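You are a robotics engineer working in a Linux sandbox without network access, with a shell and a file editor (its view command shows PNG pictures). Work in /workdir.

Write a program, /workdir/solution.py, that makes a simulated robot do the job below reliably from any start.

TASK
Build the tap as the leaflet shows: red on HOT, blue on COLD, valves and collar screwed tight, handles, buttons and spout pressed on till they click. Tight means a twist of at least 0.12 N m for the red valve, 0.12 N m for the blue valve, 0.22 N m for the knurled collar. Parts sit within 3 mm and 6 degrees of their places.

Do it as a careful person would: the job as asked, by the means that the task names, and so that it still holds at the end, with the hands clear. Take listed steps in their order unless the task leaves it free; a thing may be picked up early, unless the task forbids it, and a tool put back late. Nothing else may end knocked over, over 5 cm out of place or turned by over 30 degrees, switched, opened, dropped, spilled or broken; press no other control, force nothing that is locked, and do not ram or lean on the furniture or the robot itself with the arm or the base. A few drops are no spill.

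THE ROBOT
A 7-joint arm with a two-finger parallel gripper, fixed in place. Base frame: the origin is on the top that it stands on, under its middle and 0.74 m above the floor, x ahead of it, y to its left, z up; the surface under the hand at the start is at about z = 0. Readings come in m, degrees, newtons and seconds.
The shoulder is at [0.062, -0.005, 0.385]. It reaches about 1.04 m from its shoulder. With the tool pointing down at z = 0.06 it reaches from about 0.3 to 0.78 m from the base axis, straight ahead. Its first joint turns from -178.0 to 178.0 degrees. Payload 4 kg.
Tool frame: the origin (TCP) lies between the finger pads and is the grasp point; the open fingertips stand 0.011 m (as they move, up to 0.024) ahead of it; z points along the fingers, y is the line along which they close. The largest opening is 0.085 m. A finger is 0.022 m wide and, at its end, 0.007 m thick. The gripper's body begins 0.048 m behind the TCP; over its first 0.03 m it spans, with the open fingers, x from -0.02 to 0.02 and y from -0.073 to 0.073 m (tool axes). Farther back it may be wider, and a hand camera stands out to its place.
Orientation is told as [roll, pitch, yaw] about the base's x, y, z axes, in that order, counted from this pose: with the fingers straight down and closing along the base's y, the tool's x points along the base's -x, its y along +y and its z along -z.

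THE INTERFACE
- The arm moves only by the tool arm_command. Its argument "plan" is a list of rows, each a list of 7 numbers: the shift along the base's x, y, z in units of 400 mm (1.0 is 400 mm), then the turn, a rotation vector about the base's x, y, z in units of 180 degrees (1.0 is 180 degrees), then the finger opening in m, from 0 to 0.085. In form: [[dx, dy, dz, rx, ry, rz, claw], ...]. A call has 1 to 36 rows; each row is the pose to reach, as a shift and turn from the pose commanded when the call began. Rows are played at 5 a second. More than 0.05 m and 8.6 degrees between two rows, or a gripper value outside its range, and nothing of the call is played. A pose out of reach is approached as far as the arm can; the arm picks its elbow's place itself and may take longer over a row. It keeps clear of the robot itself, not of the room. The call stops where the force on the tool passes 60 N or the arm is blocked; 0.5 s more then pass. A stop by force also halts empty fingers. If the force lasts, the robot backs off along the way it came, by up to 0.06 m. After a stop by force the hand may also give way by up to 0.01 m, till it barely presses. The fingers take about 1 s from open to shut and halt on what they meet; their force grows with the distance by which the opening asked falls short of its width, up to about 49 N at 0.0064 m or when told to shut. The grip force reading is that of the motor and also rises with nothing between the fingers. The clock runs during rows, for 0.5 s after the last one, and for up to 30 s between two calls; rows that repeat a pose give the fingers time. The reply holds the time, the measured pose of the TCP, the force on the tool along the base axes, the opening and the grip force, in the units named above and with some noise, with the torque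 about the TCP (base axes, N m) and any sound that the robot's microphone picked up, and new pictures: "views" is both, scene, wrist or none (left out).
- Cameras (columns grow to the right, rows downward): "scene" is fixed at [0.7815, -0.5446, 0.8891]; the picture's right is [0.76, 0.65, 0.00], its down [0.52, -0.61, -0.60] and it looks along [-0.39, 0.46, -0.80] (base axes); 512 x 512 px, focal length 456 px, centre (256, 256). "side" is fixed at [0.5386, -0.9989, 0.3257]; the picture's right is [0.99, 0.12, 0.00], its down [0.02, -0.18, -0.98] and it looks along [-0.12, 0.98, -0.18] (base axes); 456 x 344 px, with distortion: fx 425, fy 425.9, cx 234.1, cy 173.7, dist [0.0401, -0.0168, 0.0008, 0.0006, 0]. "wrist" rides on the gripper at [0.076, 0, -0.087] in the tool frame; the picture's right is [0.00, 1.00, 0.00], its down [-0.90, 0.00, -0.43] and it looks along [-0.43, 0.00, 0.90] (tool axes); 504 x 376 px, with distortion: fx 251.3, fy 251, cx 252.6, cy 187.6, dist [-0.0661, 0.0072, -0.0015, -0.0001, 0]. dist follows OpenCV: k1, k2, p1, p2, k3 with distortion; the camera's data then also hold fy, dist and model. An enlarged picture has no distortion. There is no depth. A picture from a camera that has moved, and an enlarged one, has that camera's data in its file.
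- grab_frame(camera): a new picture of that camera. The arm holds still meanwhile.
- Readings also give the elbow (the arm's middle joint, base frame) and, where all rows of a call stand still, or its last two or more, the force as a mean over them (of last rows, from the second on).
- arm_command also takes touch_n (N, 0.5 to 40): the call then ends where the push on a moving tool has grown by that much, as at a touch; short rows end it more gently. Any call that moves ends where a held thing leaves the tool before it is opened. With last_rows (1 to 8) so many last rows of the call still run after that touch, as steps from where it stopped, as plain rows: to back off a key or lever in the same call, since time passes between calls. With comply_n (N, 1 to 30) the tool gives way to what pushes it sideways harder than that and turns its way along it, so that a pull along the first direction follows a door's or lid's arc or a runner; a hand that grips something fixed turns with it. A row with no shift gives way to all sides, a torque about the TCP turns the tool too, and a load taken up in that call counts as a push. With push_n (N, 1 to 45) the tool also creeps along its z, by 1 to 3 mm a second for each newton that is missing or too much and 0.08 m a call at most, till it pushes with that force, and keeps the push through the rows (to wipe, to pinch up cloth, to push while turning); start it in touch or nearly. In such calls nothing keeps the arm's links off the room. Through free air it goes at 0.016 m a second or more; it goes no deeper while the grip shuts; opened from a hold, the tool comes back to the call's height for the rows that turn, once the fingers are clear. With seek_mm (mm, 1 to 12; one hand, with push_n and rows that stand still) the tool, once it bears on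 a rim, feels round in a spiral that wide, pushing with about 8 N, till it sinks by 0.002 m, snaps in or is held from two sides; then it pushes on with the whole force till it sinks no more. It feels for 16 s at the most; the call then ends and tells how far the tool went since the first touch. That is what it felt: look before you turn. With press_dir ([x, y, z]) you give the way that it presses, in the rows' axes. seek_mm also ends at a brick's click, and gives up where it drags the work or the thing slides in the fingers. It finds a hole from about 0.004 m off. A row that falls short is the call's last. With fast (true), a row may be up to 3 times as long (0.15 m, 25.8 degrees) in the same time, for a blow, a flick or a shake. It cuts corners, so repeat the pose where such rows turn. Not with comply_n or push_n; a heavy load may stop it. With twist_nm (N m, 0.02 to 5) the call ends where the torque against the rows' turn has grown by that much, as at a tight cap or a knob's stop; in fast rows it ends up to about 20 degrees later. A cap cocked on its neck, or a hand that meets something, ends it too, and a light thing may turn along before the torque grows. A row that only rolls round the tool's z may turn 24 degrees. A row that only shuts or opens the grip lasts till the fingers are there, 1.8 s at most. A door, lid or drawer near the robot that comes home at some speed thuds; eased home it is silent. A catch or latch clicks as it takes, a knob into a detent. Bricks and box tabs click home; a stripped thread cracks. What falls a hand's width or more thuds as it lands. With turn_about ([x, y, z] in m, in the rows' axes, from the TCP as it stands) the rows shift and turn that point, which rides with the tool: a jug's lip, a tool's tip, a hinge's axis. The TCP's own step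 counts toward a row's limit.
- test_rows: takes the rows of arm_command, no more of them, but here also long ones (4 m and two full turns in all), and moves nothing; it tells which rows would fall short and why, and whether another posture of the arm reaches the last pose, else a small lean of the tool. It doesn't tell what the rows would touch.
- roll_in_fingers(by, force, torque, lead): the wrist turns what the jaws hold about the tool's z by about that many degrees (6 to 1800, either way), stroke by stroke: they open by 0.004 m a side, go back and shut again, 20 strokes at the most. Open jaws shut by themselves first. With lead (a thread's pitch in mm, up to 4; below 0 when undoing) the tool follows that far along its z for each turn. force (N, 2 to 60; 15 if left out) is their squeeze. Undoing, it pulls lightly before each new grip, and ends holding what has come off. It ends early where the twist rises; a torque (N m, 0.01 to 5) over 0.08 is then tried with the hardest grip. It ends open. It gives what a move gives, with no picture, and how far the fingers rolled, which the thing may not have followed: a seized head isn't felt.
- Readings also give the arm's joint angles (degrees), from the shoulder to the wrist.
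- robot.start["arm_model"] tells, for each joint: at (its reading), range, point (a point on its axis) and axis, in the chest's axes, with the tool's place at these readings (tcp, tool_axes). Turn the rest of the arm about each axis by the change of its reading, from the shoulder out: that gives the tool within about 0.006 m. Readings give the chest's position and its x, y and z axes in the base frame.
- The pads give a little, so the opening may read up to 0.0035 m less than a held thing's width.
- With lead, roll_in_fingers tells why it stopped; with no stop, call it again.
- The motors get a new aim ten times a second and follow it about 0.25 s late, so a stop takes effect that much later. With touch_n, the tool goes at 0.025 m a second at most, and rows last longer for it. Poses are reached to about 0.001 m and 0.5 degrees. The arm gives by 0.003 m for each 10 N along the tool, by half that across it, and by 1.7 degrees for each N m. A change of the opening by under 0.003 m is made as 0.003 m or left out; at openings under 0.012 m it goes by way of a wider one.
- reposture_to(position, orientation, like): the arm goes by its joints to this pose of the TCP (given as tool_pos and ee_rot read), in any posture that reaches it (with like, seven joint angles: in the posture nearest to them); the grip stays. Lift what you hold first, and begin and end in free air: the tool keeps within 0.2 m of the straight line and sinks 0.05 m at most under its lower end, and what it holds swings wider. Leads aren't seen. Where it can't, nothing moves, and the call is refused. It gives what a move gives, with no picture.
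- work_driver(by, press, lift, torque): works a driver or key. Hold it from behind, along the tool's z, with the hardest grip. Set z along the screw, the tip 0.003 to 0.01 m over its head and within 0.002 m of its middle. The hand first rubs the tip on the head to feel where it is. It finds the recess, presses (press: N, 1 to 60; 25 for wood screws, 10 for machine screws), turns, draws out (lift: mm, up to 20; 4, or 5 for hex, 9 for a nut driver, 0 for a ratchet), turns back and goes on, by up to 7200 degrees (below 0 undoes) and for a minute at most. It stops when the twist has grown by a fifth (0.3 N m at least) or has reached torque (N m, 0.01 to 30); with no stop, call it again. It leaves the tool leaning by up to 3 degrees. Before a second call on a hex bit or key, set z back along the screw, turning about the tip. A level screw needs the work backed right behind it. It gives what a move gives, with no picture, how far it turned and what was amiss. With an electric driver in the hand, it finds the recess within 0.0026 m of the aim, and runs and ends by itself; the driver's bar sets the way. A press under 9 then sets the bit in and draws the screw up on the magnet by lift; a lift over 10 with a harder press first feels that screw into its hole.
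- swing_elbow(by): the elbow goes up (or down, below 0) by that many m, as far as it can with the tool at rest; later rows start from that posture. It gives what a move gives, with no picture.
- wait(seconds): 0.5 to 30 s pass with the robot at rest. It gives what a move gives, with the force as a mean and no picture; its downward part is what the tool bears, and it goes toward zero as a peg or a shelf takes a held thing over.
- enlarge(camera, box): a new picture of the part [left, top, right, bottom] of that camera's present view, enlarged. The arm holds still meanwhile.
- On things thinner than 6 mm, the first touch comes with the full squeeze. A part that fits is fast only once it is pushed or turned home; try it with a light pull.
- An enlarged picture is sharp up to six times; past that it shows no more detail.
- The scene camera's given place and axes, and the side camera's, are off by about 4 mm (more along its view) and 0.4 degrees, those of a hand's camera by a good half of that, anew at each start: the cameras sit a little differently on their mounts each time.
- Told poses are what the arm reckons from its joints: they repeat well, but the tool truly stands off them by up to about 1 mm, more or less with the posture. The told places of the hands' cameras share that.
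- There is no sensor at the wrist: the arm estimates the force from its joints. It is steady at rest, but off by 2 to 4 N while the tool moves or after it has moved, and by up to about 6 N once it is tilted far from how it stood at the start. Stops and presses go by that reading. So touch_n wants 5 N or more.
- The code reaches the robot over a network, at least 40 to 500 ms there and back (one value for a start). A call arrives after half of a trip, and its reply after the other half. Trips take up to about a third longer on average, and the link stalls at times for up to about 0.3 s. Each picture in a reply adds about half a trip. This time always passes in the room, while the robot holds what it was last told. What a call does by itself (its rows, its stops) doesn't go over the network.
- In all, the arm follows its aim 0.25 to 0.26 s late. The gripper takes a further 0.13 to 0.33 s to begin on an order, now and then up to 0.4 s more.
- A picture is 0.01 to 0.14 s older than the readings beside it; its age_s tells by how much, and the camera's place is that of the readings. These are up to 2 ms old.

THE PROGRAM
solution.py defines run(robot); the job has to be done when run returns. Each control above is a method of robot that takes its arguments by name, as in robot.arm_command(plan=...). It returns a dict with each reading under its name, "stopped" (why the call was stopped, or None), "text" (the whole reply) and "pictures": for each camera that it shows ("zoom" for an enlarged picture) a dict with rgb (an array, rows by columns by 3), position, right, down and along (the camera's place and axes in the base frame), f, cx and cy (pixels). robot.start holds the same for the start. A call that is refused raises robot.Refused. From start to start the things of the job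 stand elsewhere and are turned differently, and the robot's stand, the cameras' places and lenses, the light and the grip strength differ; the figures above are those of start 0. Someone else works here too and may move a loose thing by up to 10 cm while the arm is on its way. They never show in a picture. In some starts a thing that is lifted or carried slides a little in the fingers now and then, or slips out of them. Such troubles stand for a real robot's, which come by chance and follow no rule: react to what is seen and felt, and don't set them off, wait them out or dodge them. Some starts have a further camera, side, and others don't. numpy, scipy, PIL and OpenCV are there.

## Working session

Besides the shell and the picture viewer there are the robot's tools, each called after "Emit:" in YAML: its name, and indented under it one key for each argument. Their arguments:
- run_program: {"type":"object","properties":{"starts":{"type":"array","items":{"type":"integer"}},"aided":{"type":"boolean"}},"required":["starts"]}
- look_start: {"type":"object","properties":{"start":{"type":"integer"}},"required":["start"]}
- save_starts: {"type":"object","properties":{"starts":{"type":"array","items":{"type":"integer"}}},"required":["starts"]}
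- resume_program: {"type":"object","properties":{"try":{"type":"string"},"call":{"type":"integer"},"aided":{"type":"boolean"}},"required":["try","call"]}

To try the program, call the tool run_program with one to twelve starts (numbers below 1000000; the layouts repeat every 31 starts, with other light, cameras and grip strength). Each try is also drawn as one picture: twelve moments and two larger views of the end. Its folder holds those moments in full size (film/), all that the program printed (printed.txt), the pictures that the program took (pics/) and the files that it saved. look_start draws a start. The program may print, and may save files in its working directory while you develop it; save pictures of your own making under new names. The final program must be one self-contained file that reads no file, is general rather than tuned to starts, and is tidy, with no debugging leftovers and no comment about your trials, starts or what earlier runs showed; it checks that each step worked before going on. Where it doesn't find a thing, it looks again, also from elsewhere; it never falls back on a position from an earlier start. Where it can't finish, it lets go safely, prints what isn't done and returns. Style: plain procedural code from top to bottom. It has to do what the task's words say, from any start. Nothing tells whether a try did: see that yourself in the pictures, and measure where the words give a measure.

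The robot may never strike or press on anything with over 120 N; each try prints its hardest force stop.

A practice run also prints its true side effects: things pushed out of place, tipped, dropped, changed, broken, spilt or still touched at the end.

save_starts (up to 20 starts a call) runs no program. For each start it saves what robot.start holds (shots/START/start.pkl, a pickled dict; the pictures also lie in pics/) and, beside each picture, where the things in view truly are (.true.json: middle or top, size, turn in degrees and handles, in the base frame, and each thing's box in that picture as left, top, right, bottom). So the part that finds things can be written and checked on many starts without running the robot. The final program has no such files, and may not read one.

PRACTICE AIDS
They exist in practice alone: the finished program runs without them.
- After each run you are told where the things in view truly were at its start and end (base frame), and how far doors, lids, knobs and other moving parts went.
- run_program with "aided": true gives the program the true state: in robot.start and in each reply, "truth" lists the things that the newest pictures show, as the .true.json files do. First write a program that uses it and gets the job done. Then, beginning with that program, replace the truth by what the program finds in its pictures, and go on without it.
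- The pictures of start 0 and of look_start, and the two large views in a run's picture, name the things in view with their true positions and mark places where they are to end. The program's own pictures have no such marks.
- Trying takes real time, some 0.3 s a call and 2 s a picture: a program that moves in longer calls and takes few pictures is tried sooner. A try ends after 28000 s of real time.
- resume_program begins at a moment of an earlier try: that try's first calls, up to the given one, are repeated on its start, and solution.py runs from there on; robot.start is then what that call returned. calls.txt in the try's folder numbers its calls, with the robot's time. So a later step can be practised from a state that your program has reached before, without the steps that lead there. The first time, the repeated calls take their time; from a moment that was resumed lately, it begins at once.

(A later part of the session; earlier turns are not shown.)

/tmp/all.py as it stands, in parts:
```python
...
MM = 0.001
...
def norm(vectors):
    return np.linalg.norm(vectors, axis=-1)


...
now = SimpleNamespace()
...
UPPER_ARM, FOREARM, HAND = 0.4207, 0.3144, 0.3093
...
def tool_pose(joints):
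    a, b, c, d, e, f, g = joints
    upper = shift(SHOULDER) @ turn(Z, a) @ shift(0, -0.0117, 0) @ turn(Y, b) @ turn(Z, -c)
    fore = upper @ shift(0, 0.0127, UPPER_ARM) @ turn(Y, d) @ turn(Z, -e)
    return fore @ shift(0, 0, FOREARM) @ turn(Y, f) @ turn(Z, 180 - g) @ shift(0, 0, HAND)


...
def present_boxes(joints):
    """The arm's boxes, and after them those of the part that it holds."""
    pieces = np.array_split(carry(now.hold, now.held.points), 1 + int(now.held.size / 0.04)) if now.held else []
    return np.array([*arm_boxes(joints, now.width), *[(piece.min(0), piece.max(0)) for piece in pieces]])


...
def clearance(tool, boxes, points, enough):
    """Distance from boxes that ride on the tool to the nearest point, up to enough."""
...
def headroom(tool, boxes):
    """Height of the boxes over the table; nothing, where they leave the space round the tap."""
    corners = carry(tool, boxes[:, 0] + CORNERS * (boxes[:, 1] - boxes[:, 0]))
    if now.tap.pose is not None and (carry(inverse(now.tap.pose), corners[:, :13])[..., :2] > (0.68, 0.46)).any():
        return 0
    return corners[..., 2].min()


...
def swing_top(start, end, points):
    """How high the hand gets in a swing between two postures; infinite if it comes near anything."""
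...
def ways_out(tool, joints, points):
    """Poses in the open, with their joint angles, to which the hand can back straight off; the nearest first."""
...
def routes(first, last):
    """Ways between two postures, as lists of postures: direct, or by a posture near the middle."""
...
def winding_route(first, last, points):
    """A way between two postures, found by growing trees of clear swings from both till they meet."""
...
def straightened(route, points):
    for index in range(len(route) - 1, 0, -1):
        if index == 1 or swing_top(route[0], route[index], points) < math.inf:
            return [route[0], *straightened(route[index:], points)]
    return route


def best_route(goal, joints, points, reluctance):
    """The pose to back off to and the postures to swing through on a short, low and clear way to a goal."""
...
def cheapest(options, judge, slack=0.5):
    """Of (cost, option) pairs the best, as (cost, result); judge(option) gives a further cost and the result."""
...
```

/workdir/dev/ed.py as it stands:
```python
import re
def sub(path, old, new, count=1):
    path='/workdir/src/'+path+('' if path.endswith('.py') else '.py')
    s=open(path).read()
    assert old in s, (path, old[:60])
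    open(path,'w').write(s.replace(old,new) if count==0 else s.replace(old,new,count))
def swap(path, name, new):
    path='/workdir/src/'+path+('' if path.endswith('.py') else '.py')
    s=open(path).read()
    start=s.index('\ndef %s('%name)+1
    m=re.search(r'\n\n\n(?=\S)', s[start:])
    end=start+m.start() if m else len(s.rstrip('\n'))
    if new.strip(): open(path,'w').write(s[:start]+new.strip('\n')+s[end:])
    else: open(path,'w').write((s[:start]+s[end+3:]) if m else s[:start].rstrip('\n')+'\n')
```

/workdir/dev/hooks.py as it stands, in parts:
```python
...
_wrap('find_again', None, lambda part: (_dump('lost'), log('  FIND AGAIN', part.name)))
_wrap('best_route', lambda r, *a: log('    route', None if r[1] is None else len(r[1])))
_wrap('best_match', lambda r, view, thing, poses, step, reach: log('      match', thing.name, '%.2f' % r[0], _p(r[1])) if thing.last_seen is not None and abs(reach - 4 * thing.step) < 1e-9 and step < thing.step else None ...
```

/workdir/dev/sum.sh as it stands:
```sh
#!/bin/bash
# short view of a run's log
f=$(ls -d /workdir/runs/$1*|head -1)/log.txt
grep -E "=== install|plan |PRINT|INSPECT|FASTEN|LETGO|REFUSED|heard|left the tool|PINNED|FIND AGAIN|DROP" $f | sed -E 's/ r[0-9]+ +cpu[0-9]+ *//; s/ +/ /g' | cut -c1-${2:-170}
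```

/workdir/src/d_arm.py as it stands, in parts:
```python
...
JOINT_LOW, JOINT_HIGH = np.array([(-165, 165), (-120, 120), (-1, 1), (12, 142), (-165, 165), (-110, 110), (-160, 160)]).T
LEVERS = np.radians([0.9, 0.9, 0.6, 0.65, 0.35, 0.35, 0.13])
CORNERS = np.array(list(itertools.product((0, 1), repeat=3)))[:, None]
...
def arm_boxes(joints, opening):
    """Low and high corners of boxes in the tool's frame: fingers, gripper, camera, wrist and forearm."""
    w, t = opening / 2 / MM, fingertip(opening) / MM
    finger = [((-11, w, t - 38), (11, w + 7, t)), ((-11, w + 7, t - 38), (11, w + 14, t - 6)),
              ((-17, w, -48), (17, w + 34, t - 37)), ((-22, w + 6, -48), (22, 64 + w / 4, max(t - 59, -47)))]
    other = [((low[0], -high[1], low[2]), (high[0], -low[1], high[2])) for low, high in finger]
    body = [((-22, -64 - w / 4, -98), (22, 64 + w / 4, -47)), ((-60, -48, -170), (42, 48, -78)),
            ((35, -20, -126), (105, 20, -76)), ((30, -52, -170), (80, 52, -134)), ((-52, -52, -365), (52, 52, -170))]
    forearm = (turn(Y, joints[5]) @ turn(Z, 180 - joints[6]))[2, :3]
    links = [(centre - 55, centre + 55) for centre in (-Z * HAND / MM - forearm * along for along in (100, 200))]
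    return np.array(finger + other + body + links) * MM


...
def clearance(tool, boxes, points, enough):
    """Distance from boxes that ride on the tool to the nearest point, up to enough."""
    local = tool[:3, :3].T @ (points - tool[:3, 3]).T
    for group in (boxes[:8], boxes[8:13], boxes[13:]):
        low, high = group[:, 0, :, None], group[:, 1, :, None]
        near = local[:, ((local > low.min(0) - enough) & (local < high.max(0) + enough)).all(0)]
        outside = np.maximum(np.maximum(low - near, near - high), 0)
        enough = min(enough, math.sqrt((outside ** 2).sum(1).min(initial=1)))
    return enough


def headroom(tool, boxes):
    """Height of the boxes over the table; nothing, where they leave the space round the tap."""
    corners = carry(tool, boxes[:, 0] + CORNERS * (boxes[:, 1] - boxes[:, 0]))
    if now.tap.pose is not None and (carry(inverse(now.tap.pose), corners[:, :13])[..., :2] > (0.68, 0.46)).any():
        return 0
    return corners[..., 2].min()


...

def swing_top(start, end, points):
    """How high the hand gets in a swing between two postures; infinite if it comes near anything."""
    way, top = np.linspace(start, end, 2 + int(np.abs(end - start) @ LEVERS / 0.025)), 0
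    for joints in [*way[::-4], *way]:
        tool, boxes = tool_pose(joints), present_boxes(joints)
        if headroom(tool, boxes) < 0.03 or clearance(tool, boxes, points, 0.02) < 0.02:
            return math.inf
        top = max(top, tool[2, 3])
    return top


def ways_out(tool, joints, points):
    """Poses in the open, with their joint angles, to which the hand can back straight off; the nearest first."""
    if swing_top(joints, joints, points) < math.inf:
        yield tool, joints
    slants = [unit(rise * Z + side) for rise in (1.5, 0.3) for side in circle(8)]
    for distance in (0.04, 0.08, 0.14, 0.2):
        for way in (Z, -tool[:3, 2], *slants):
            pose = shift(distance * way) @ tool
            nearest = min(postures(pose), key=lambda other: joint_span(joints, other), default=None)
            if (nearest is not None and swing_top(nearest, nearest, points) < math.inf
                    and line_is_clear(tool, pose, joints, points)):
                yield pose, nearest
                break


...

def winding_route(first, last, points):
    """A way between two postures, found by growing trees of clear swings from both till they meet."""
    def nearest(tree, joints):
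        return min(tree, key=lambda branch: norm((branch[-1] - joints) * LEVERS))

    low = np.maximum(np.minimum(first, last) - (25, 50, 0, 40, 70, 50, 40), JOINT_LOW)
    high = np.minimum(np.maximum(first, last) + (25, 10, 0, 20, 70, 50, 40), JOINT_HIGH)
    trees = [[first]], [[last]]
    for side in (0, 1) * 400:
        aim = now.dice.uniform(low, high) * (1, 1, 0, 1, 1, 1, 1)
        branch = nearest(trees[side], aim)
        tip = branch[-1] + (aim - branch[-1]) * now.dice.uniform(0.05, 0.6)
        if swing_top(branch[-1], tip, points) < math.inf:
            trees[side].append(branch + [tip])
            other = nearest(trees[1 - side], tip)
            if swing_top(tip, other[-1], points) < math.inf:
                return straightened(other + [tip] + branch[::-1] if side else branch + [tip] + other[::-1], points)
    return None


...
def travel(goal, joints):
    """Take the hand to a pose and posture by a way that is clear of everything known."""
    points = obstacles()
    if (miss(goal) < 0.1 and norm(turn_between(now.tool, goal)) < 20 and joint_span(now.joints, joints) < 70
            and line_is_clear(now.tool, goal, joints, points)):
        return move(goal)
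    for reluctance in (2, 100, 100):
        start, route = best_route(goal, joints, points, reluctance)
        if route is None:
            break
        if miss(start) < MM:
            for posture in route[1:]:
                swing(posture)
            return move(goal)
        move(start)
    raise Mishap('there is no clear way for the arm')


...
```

```bash
cd /workdir; cat > /tmp/e3.py <<'EOF'
exec(open('/workdir/dev/ed.py').read())
sub('d_arm','fingers, gripper, camera, wrist and forearm."""','fingers, gripper, camera, wrist, forearm and elbow."""')
sub('d_arm','''    links = [(centre - 55, centre + 55) for centre in (-Z * HAND / MM - forearm * along for along in (100, 200))]
''','''    links = [-Z * HAND / MM - forearm * along + [[-half], [half]] for along, half in ((100, 55), (200, 55), (314, 70))]
''')
sub('d_arm','''corners[:, :13])[..., :2]''','''corners)[..., :2]''')
sub('d_arm','''for group in (boxes[:8], boxes[8:13], boxes[13:]):''','''for group in (boxes[:8], boxes[8:13], boxes[13:]):''')
swap('d_arm','swing_top','''def swing_top(start, end, points, margin):
    """How high the hand gets in a swing between two postures; infinite if it comes that near to anything."""
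    way, top = np.linspace(start, end, 2 + int(np.abs(end - start) @ LEVERS / (1.25 * margin))), 0
    for joints in [*way[::-4], *way]:
        tool, boxes = tool_pose(joints), present_boxes(joints)
        if headroom(tool, boxes) < 0.03 or clearance(tool, boxes, points, margin) < margin:
            return math.inf
        top = max(top, tool[2, 3])
    return top


def can_swing(start, end, points, margin):
    return swing_top(start, end, points, margin) < math.inf
''')
sub('d_arm','def ways_out(tool, joints, points):','def ways_out(tool, joints, points, margin=MARGIN):')
sub('d_arm','if swing_top(joints, joints, points) < math.inf:','if can_swing(joints, joints, points, margin):')
sub('d_arm','swing_top(nearest, nearest, points) < math.inf','can_swing(nearest, nearest, points, margin)')
sub('d_arm','def winding_route(first, last, points):','def winding_route(first, last, points, margin):')
sub('d_arm','if swing_top(branch[-1], tip, points) < math.inf:','if can_swing(branch[-1], tip, points, margin):')
sub('d_arm','''            if swing_top(tip, other[-1], points) < math.inf:
                return straightened(other + [tip] + branch[::-1] if side else branch + [tip] + other[::-1], points)
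''','''            if can_swing(tip, other[-1], points, margin):
                route = branch + [tip] + other[::-1]
                return straightened(route[::-1] if side else route, points, margin)
''')
swap('d_arm','straightened','''def straightened(route, points, margin):
    for index in range(len(route) - 1, 0, -1):
        if index == 1 or can_swing(route[0], route[index], points, margin):
            return [route[0], *straightened(route[index:], points, margin)]
    return route
''')
swap('d_arm','best_route','''def best_route(goal, joints, points, reluctance, margin):
    """The pose to back off to and the postures to swing through on a short, low and clear way to a goal."""
    def judge(option):
        top = max(swing_top(a, b, points, margin) for a, b in zip(option[1], option[1][1:]))
        return (10 if now.held else 1) * (top - max(now.tool[2, 3], goal[2, 3])), option

    def clear_ends(pose, posture):
        return [(other, angles, norm(other[:3, 3] - pose[:3, 3]))
                for other, angles in itertools.islice(ways_out(pose, posture, points, margin), 3)]

    pairs = list(itertools.product(clear_ends(now.tool, now.joints), clear_ends(goal, joints)))
    best = cheapest([(reluctance * out + 2 * back + norm(np.diff(route, axis=0) * LEVERS).sum() + 0.1 * len(route),
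                      (pose, route)) for (pose, first, out), (_, last, back) in pairs
                     for route in routes(first, last)], judge, 0.1)[1]
    if best or not pairs:
        return best
    (pose, first, _), (_, last, _) = pairs[0]
    route = winding_route(first, last, points, margin)
    return route and (pose, route)
''')
sub('d_arm','''        start, route = best_route(goal, joints, points, reluctance)
        if route is None:
            break
''','''        way = (best_route(goal, joints, points, reluctance, MARGIN)
               or best_route(goal, joints, points, reluctance, MARGIN / 2))
        if not way:
            break
        start, route = way
''')
sub('d_arm','''LEVERS =''','''MARGIN = 0.02
LEVERS =''')
EOF
python /tmp/e3.py; sed -i "s/None if r\[1\] is None else len(r\[1\])/r and len(r[1]), a[-1]/" dev/hooks.py; grep -n "boxes\[" src/*.py; grep -n "arm_boxes(now.joints, now.width)" src/*.py
grep -n "=== install spout" runs/033_start12/log.txt runs/033_start13/log.txt runs/032_start9/log.txt; dev/sum.sh 033_start12 | tail -14;  dev/sum.sh 032_start9 | tail -14; dev/sum.sh 033_start13 | sed -n '/install spout/,$p'
```

```text
src/d_arm.py:81:    for group in (boxes[:8], boxes[8:13], boxes[13:]):
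src/d_arm.py:91:    corners = carry(tool, boxes[:, 0] + CORNERS * (boxes[:, 1] - boxes[:, 0]))
src/e_look.py:28:    boxes = arm_boxes(now.joints, now.width)[:9 if name == 'wrist' else None] / MM
runs/033_start12/log.txt:749:[ 801 c336 r687  cpu48 ] === install spout
runs/033_start13/log.txt:871:[1069 c400 r873  cpu66 ] === install spout
runs/032_start9/log.txt:833:[ 974 c366 r753  cpu76 ] === install spout
[ 831 c352] LETGO spout (-0.4 -2.7 51.8 | yaw -0.2 tilt 0.1)
[ 839 c360] INSPECT spout (0.0 -2.6 52.7 | yaw -0.8 tilt 0.5)
[ 845 c363] INSPECT spout (0.9 -3.0 52.1 | yaw -0.9 tilt 1.2)
[ 848 c366] INSPECT spout (1.3 -3.0 52.8 | yaw -0.9 tilt 1.6)
[ 848 c366] PRINT spout: it does not sit right
[ 848 c366] plan spout tool (0.5 -3.2 166.4 | yaw 89.1 tilt 0.4) camup -0.00 width 0.021 open 0.037000000000000005 J [21. 46. 0. 73. 0. 61. 68.] 
[ 863 c374] . arm_c 3 (-0.4 -5.0 221.1 | yaw 89.2 tilt 0.1) w20.8 F [-0.3 1.5 -2.4] J [21 46 0 73 0 62 69] >> heard: pop
[ 879 c381] . arm_c 12 (1.1 -4.4 166.1 | yaw 90.3 tilt 1.3) w20.8 F [-11.7 -3.6 28.3] J [19 50 -2 75 0 55 71] {'push_n': 30, 'press_dir': [0, 0, -1]} >> heard: snap
[ 879 c381] LETGO spout (1.0 -0.6 52.2 | yaw -0.2 tilt 0.5)
[ 887 c389] INSPECT spout (0.6 -0.4 53.8 | yaw 0.4 tilt 0.3)
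[ 887 c389] FASTEN spout True (0.6 -0.4 53.8 | yaw 0.4 tilt 0.3)
[ 889 c391] INSPECT spout (0.4 -0.5 53.8 | yaw 0.3 tilt 0.2)
[ 891 c392] PRINT The tap is built.
[ 891 c392] PRINT real 782
[1014 c385] LETGO spout (1.2 -3.8 52.1 | yaw -0.0 tilt 0.1)
[1024 c393] INSPECT spout (0.1 -3.8 50.6 | yaw 1.0 tilt 0.1)
[1030 c396] INSPECT spout (1.7 -3.7 51.2 | yaw 0.5 tilt 1.0)
[1036 c399] INSPECT spout (1.8 -3.2 51.9 | yaw 0.6 tilt 1.6)
[1036 c399] PRINT spout: it does not sit right
[1036 c399] plan spout tool (1.3 -3.3 165.5 | yaw 90.6 tilt 0.3) camup -0.00 width 0.021 open 0.037000000000000005 J [ -8. 31. 0. 103. 0. 46. 54.] 
[1053 c407] . arm_c 3 (-0.2 -4.5 220.9 | yaw 91.1 tilt 0.0) w20.8 F [-0.6 1.3 -3.4] J [ -9 31 -1 103 0 47 54] >> heard: pop
[1066 c413] . arm_c 12 (1.1 -4.8 165.5 | yaw 89.4 tilt 1.1) w20.8 F [-4.4 0.3 27.5] J [-10 36 -1 106 0 37 54] {'push_n': 30, 'press_dir': [0, 0, -1]} >> heard: snap
[1066 c413] LETGO spout (0.7 1.3 52.4 | yaw 0.1 tilt 0.2)
[1076 c421] INSPECT spout (0.5 0.7 54.1 | yaw -0.6 tilt 0.7)
[1076 c421] FASTEN spout True (0.5 0.7 54.1 | yaw -0.6 tilt 0.7)
[1077 c423] INSPECT spout (0.5 0.8 54.5 | yaw -0.6 tilt 0.9)
[1080 c424] PRINT The tap is built.
[1080 c424] PRINT real 847
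[1069 c400] === install spout
[1069 c400] plan spout tool (-243.0 57.4 96.0 | yaw 60.8 tilt 30.0) camup -0.50 width 0.021 open 0.037000000000000005 J [ -48. 78. 0. 21. -28. 68. -108.] 
[1079 c405] plan spout tool (-250.5 40.9 95.8 | yaw 59.8 tilt 30.1) camup -0.50 width 0.021 open 0.037000000000000005 J [ -46. 77. 0. 24. -28. 64. -110.] 
[1137 c429] PRINT spout: it does not go on
[1163 c436] PRINT spout: it does not go on
[1189 c443] PRINT spout: it does not go on
[1201 c449] LETGO spout (123.9 -209.7 -3.7 | yaw 71.3 tilt 2.6)
[1228 c458] PINNED spout (array([ 164.5, -246.9, 8. ]), '(93.0 -189.6 3.7 | yaw 118.3 tilt 87.2)') TRUE swan neck spout [ 163.5 -246.5 11. ] yaw -147 tilt 90
[1228 c458] plan spout tool (117.6 -267.6 28.9 | yaw 108.0 tilt 30.0) camup 0.50 width 0.021 open 0.037000000000000005 J [ 10. 75. 0. 41. 23. 84. -134.] 
[1301 c481] PRINT spout: it does not go on
[1327 c488] PRINT spout: it does not go on
[1341 c495] . arm_c 12 (18.1 1.1 128.5 | yaw 2.0 tilt 63.4) w20.7 F [-7.3 4.4 28.3] J [-18 64 -2 130 154 77 -4] {'push_n': 30, 'press_dir': [0, 0, -1]} >> heard: snap
[1341 c495] LETGO spout (-2.7 0.0 46.3 | yaw -0.4 tilt 1.9)
[1364 c506] INSPECT spout (-1.2 -0.0 46.2 | yaw -0.3 tilt 0.7)
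[1366 c508] INSPECT spout (-1.2 -0.0 46.2 | yaw -0.3 tilt 0.7)
[1368 c510] INSPECT spout (-1.2 -0.0 46.2 | yaw -0.3 tilt 0.7)
[1368 c510] PRINT spout: it is not on its column
[1373 c512] FIND AGAIN spout
[1403 c522] PINNED spout (array([ 7.8, -48.7, 130.8]), '(-5.1 9.5 61.0 | yaw 10.7 tilt 7.0)') TRUE swan neck spout [ 9.5 -48.6 131.1] yaw 11 tilt 0
[1403 c522] plan spout tool (0.7 -5.2 173.4 | yaw -79.3 tilt 1.5) camup 0.00 width 0.021 open 0.037000000000000005 J [-29. 44. 0. 74. 0. 60. 85.] 
[1426 c530] . arm_c 3 (0.4 -4.1 227.0 | yaw -78.8 tilt 0.8) w20.7 F [ 2.3 0.7 -1.5] J [-30 45 -1 73 1 61 86] >> heard: pop
[1433 c536] PRINT spout: the hand does not get to its place
[1442 c545] PRINT spout: the hand does not get to its place
[1452 c554] PRINT spout: the hand does not get to its place
[1463 c560] LETGO spout (187.0 -167.2 8.4 | yaw 11.2 tilt 7.0)
[1490 c569] PINNED spout (array([ 165.2, -257.9, 2.2]), '(176.7 -166.9 5.4 | yaw -16.4 tilt 85.0)') TRUE swan neck spout [ 162.1 -257.8 11. ] yaw -208 tilt 90
[1490 c569] plan spout tool (127.2 -232.0 33.0 | yaw -137.5 tilt 31.8) camup -0.49 width 0.021 open 0.037000000000000005 J [ 2. 84. 0. 20. 11. 106. -1.] 
[1567 c592] PRINT spout: it does not go on
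[1569 c595] PRINT spout: it cannot be made out between the fingers
[1572 c598] PRINT spout: it cannot be made out between the fingers
[1592 c607] LETGO spout (253.2 -299.9 18.7 | yaw -152.2 tilt 85.4)
[1621 c617] PINNED spout (array([ 200.6, -222.4, 11.4]), '(252.1 -298.4 11.5 | yaw 35.7 tilt 91.0)') TRUE swan neck spout [ 201.8 -221.2 10.9] yaw 16 tilt 90
[1621 c617] plan spout tool (251.7 -214.5 26.5 | yaw -88.0 tilt 45.0) camup 0.71 width 0.021 open 0.037000000000000005 J [-20. 57. 0. 126. 61. -47. 6.] 
[1675 c637] . arm_c 12 (15.7 0.1 132.0 | yaw 0.5 tilt 48.2) w20.7 F [-4.9 2.4 28.6] J [-26 51 -9 126 149 48 11] {'push_n': 30, 'press_dir': [0, 0, -1]} >> heard: snap
[1675 c637] LETGO spout (-4.9 -0.0 49.9 | yaw 0.0 tilt 2.0)
[1698 c649] INSPECT spout (-0.8 0.6 54.5 | yaw -0.9 tilt 0.4)
[1698 c649] FASTEN spout True (-0.8 0.6 54.5 | yaw -0.9 tilt 0.4)
[1700 c651] INSPECT spout (-0.4 0.4 54.7 | yaw -0.8 tilt 0.2)
[1704 c652] PRINT The tap is built.
[1704 c652] PRINT real 1550
```

```bash
cd /workdir; ps aux | grep sim.py | head; tail -30 /tmp/d0.txt; wc -l src/*.py; ls dev runs | head -100
```

```text
agent     8251  0.0  0.0   4320  2612 ?        S    20:40   0:00 grep sim.py
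300 ok   86s 389c {'drop:valve': 2, 'red valve on HOT: left the tool': 1, 'red valve on HOT: it slipped out of the fingers': 1, 'detour:valve': 1, 'slow:valve:43': 1, 'blue valve on COLD: left the tool': 1, 'blue valve on COLD: it slipped out of the fingers': 1, 'drop:shroud': 1, 'shroud on COLD: left the tool': 1, 'shroud on COLD: it slipped out of the fingers': 1, 'drop:handle': 1, 'red handle on HOT: left the tool': 1, 'red handle on HOT: it slipped out of the fingers': 1, 'detour:handle': 1, 'drop:button': 1, 'blue button on COLD: left the tool': 1, 'blue button on COLD: it slipped out of the fingers': 1} 
301 ok   49s 294c {'drop:valve': 1, 'red valve on HOT: left the tool': 1, 'red valve on HOT: it slipped out of the fingers': 1, 'drop:button': 1, 'red button on HOT: left the tool': 1, 'red button on HOT: it slipped out of the fingers': 1} 
302 ok   97s 465c {'detour:valve': 3, 'drop:valve': 2, 'red valve on HOT: left the tool': 1, 'red valve on HOT: it slipped out of the fingers': 1, 'blue valve on COLD: left the tool': 1, 'blue valve on COLD: it slipped out of the fingers': 1, 'drop:shroud': 2, 'shroud on HOT: left the tool': 1, 'shroud on HOT: it slipped out of the fingers': 1, 'shroud on COLD: left the tool': 1, 'shroud on COLD: it slipped out of the fingers': 1, 'drop:handle': 1, 'blue handle on COLD: left the tool': 1, 'blue handle on COLD: it slipped out of the fingers': 1, 'detour:handle': 1, 'drop:collar': 1, 'collar: left the tool': 1, 'collar: it slipped out of the fingers': 1, 'drop:spout': 1, 'spout: left the tool': 1, 'spout: it slipped out of the fingers': 1} 
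303 ok   49s 341c {'drop:valve': 2, 'red valve on HOT: left the tool': 1, 'red valve on HOT: it slipped out of the fingers': 1, 'blue valve on COLD: left the tool': 1, 'blue valve on COLD: it slipped out of the fingers': 1, 'drop:handle': 1, 'red handle on HOT: left the tool': 1, 'red handle on HOT: it slipped out of the fingers': 1, 'drop:button': 1, 'red button on HOT: left the tool': 1, 'red button on HOT: it slipped out of the fingers': 1, 'detour:button': 1} 
304 ok   91s 405c {'drop:valve': 2, 'red valve on HOT: left the tool': 1, 'red valve on HOT: it slipped out of the fingers': 1, 'detour:valve': 2, 'blue valve on COLD: left the tool': 1, 'blue valve on COLD: it slipped out of the fingers': 1, 'drop:shroud': 1, 'shroud on COLD: left the tool': 1, 'shroud on COLD: it slipped out of the fingers': 1, 'drop:liner': 1, 'liner: left the tool': 1, 'liner: it slipped out of the fingers': 1, 'detour:liner': 1, 'drop:spout': 1, 'spout: left the tool': 1, 'spout: it slipped out of the fingers': 1} 
305 ok   105s 394c {'drop:valve': 2, 'red valve on HOT: left the tool': 1, 'red valve on HOT: it slipped out of the fingers': 1, 'blue valve on COLD: left the tool': 1, 'blue valve on COLD: it slipped out of the fingers': 1, 'drop:shroud': 1, 'shroud on COLD: left the tool': 1, 'shroud on COLD: it slipped out of the fingers': 1, 'detour:shroud': 1, 'drop:handle': 1, 'blue handle on COLD: left the tool': 1, 'blue handle on COLD: it slipped out of the fingers': 1, 'drop:liner': 1, 'liner: left the tool': 1, 'liner: it slipped out of the fingers': 1, 'drop:collar': 1, 'collar: left the tool': 1, 'collar: it slipped out of the fingers': 1} 
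306 ok   108s 412c {'drop:valve': 2, 'red valve on HOT: left the tool': 1, 'red valve on HOT: it slipped out of the fingers': 1, 'detour:valve': 1, 'blue valve on COLD: left the tool': 1, 'blue valve on COLD: it slipped out of the fingers': 1, 'drop:handle': 1, 'blue handle on COLD: left the tool': 1, 'blue handle on COLD: it slipped out of the fingers': 1, 'detour:handle': 2, 'drop:collar': 1, 'collar: left the tool': 1, 'collar: it slipped out of the fingers': 1, 'detour:collar': 1} 
307 ok   116s 375c {'drop:valve': 2, 'red valve on HOT: left the tool': 1, 'red valve on HOT: it slipped out of the fingers': 1, 'detour:valve': 1, 'blue valve on COLD: left the tool': 1, 'blue valve on COLD: it slipped out of the fingers': 1, 'drop:shroud': 2, 'shroud on HOT: left the tool': 1, 'shroud on HOT: it slipped out of the fingers': 1, 'detour:shroud': 1, 'slow:shroud:45': 1, 'shroud on COLD: left the tool': 1, 'shroud on COLD: it slipped out of the fingers': 1} 
308 ok   85s 465c {'detour:valve': 1, 'drop:valve': 1, 'red valve on HOT: left the tool': 1, 'red valve on HOT: it slipped out of the fingers': 1, 'drop:handle': 1, 'red handle on HOT: left the tool': 1, 'red handle on HOT: it slipped out of the fingers': 1, 'detour:handle': 2, 'drop:button': 2, 'red button on HOT: left the tool': 1, 'red button on HOT: it slipped out of the fingers': 1, 'drag:button': 1, 'detour:button': 2, 'blue button on COLD: left the tool': 1, 'blue button on COLD: it slipped out of the fingers': 1, 'drop:collar': 1, 'collar: left the tool': 1, 'collar: it slipped out of the fingers': 1} HITS {'fetch/pick_up/spread_fingers/set_fingers/stand_still': 1}
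309 FAIL 884s 728c {'drop:valve': 1, 'red valve on HOT: left the tool': 1, 'red valve on HOT: it slipped out of the fingers': 1, 'detour:valve': 1, 'drop:shroud': 1, 'shroud on COLD: left the tool': 1, 'shroud on COLD: it slipped out of the fingers': 1, 'drop:liner': 1, 'liner: left the tool': 1, 'liner: it slipped out of the fingers': 1, 'detour:liner': 1, 'drop:spout': 1, 'spout: left the tool': 1, 'spout: it slipped out of the fingers': 1, 'detour:spout': 22, 'slow:spout:811': 1, 'FAILED 309_10 spout r=0.58': 1} 
310 ok   90s 417c {'detour:valve': 2, 'drop:valve': 1, 'red valve on HOT: left the tool': 1, 'red valve on HOT: it slipped out of the fingers': 1, 'slow:valve:50': 1, 'drop:handle': 2, 'red handle on HOT: left the tool': 1, 'red handle on HOT: it slipped out of the fingers': 1, 'blue handle on COLD: left the tool': 1, 'blue handle on COLD: it slipped out of the fingers': 1, 'detour:handle': 2, 'drop:collar': 1, 'collar: left the tool': 1, 'collar: it slipped out of the fingers': 1} 
311 ok   77s 380c {'drop:valve': 1, 'red valve on HOT: left the tool': 1, 'red valve on HOT: it slipped out of the fingers': 1, 'drop:button': 2, 'red button on HOT: left the tool': 1, 'red button on HOT: it slipped out of the fingers': 1, 'detour:button': 1, 'blue button on COLD: left the tool': 1, 'blue button on COLD: it slipped out of the fingers': 1, 'drop:collar': 1, 'collar: left the tool': 1, 'collar: it slipped out of the fingers': 1, 'drop:spout': 1, 'spout: left the tool': 1, 'spout: it slipped out of the fingers': 1} 
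  221 src/a_geo.py
  286 src/b_see.py
  106 src/c_things.py
  371 src/d_arm.py
  254 src/e_look.py
  188 src/f_plan.py
  321 src/g_job.py
   43 src/h_run.py
 1790 total
dev:
L.py
L2.py
b1.py
ba0.py
ba1.py
base.py
c1.py
c2.py
c3.py
c4.py
cal0.npy
e1.py
e10.py
e11.py
e12.py
e2.py
e3.py
e4.py
e5.py
e6.py
e7.py
e8.py
e9.py
ed.py
edg.py
ex.py
f1.py
f2.py
f3.py
f4.py
f5.py
f6.py
hooks.py
k1.py
lay.py
lay2.py
mc.py
mcall.sh
mcsum.sh
mk.sh
mock.py
mon.py
p1.py
p10.py
p2.py
p3.py
p4.py
p5.py
p6.py
p7.py
p8.py
p9.py
places.npy
pr.py
prof.py
q1.py
q2.py
r_all.py
r_know.py
r_t.py
real.py
rep.py
seg.sh
shp.py
sim.py
stress.py
sum.sh
t1.py
tr.py
ut.py
why.py
zz.py

runs:
002_start0
003_start0
004_start0
005_start0
006_start2
007_start2
008_start2
009_start2
010_start2
011_start2
012_start2
013_start2
014_start0
015_start0
015_start1
015_start2
015_start3
016_start2
017_start2
018_start2
019_start2
020_start2
021_start2
022_start2
023_start2
```

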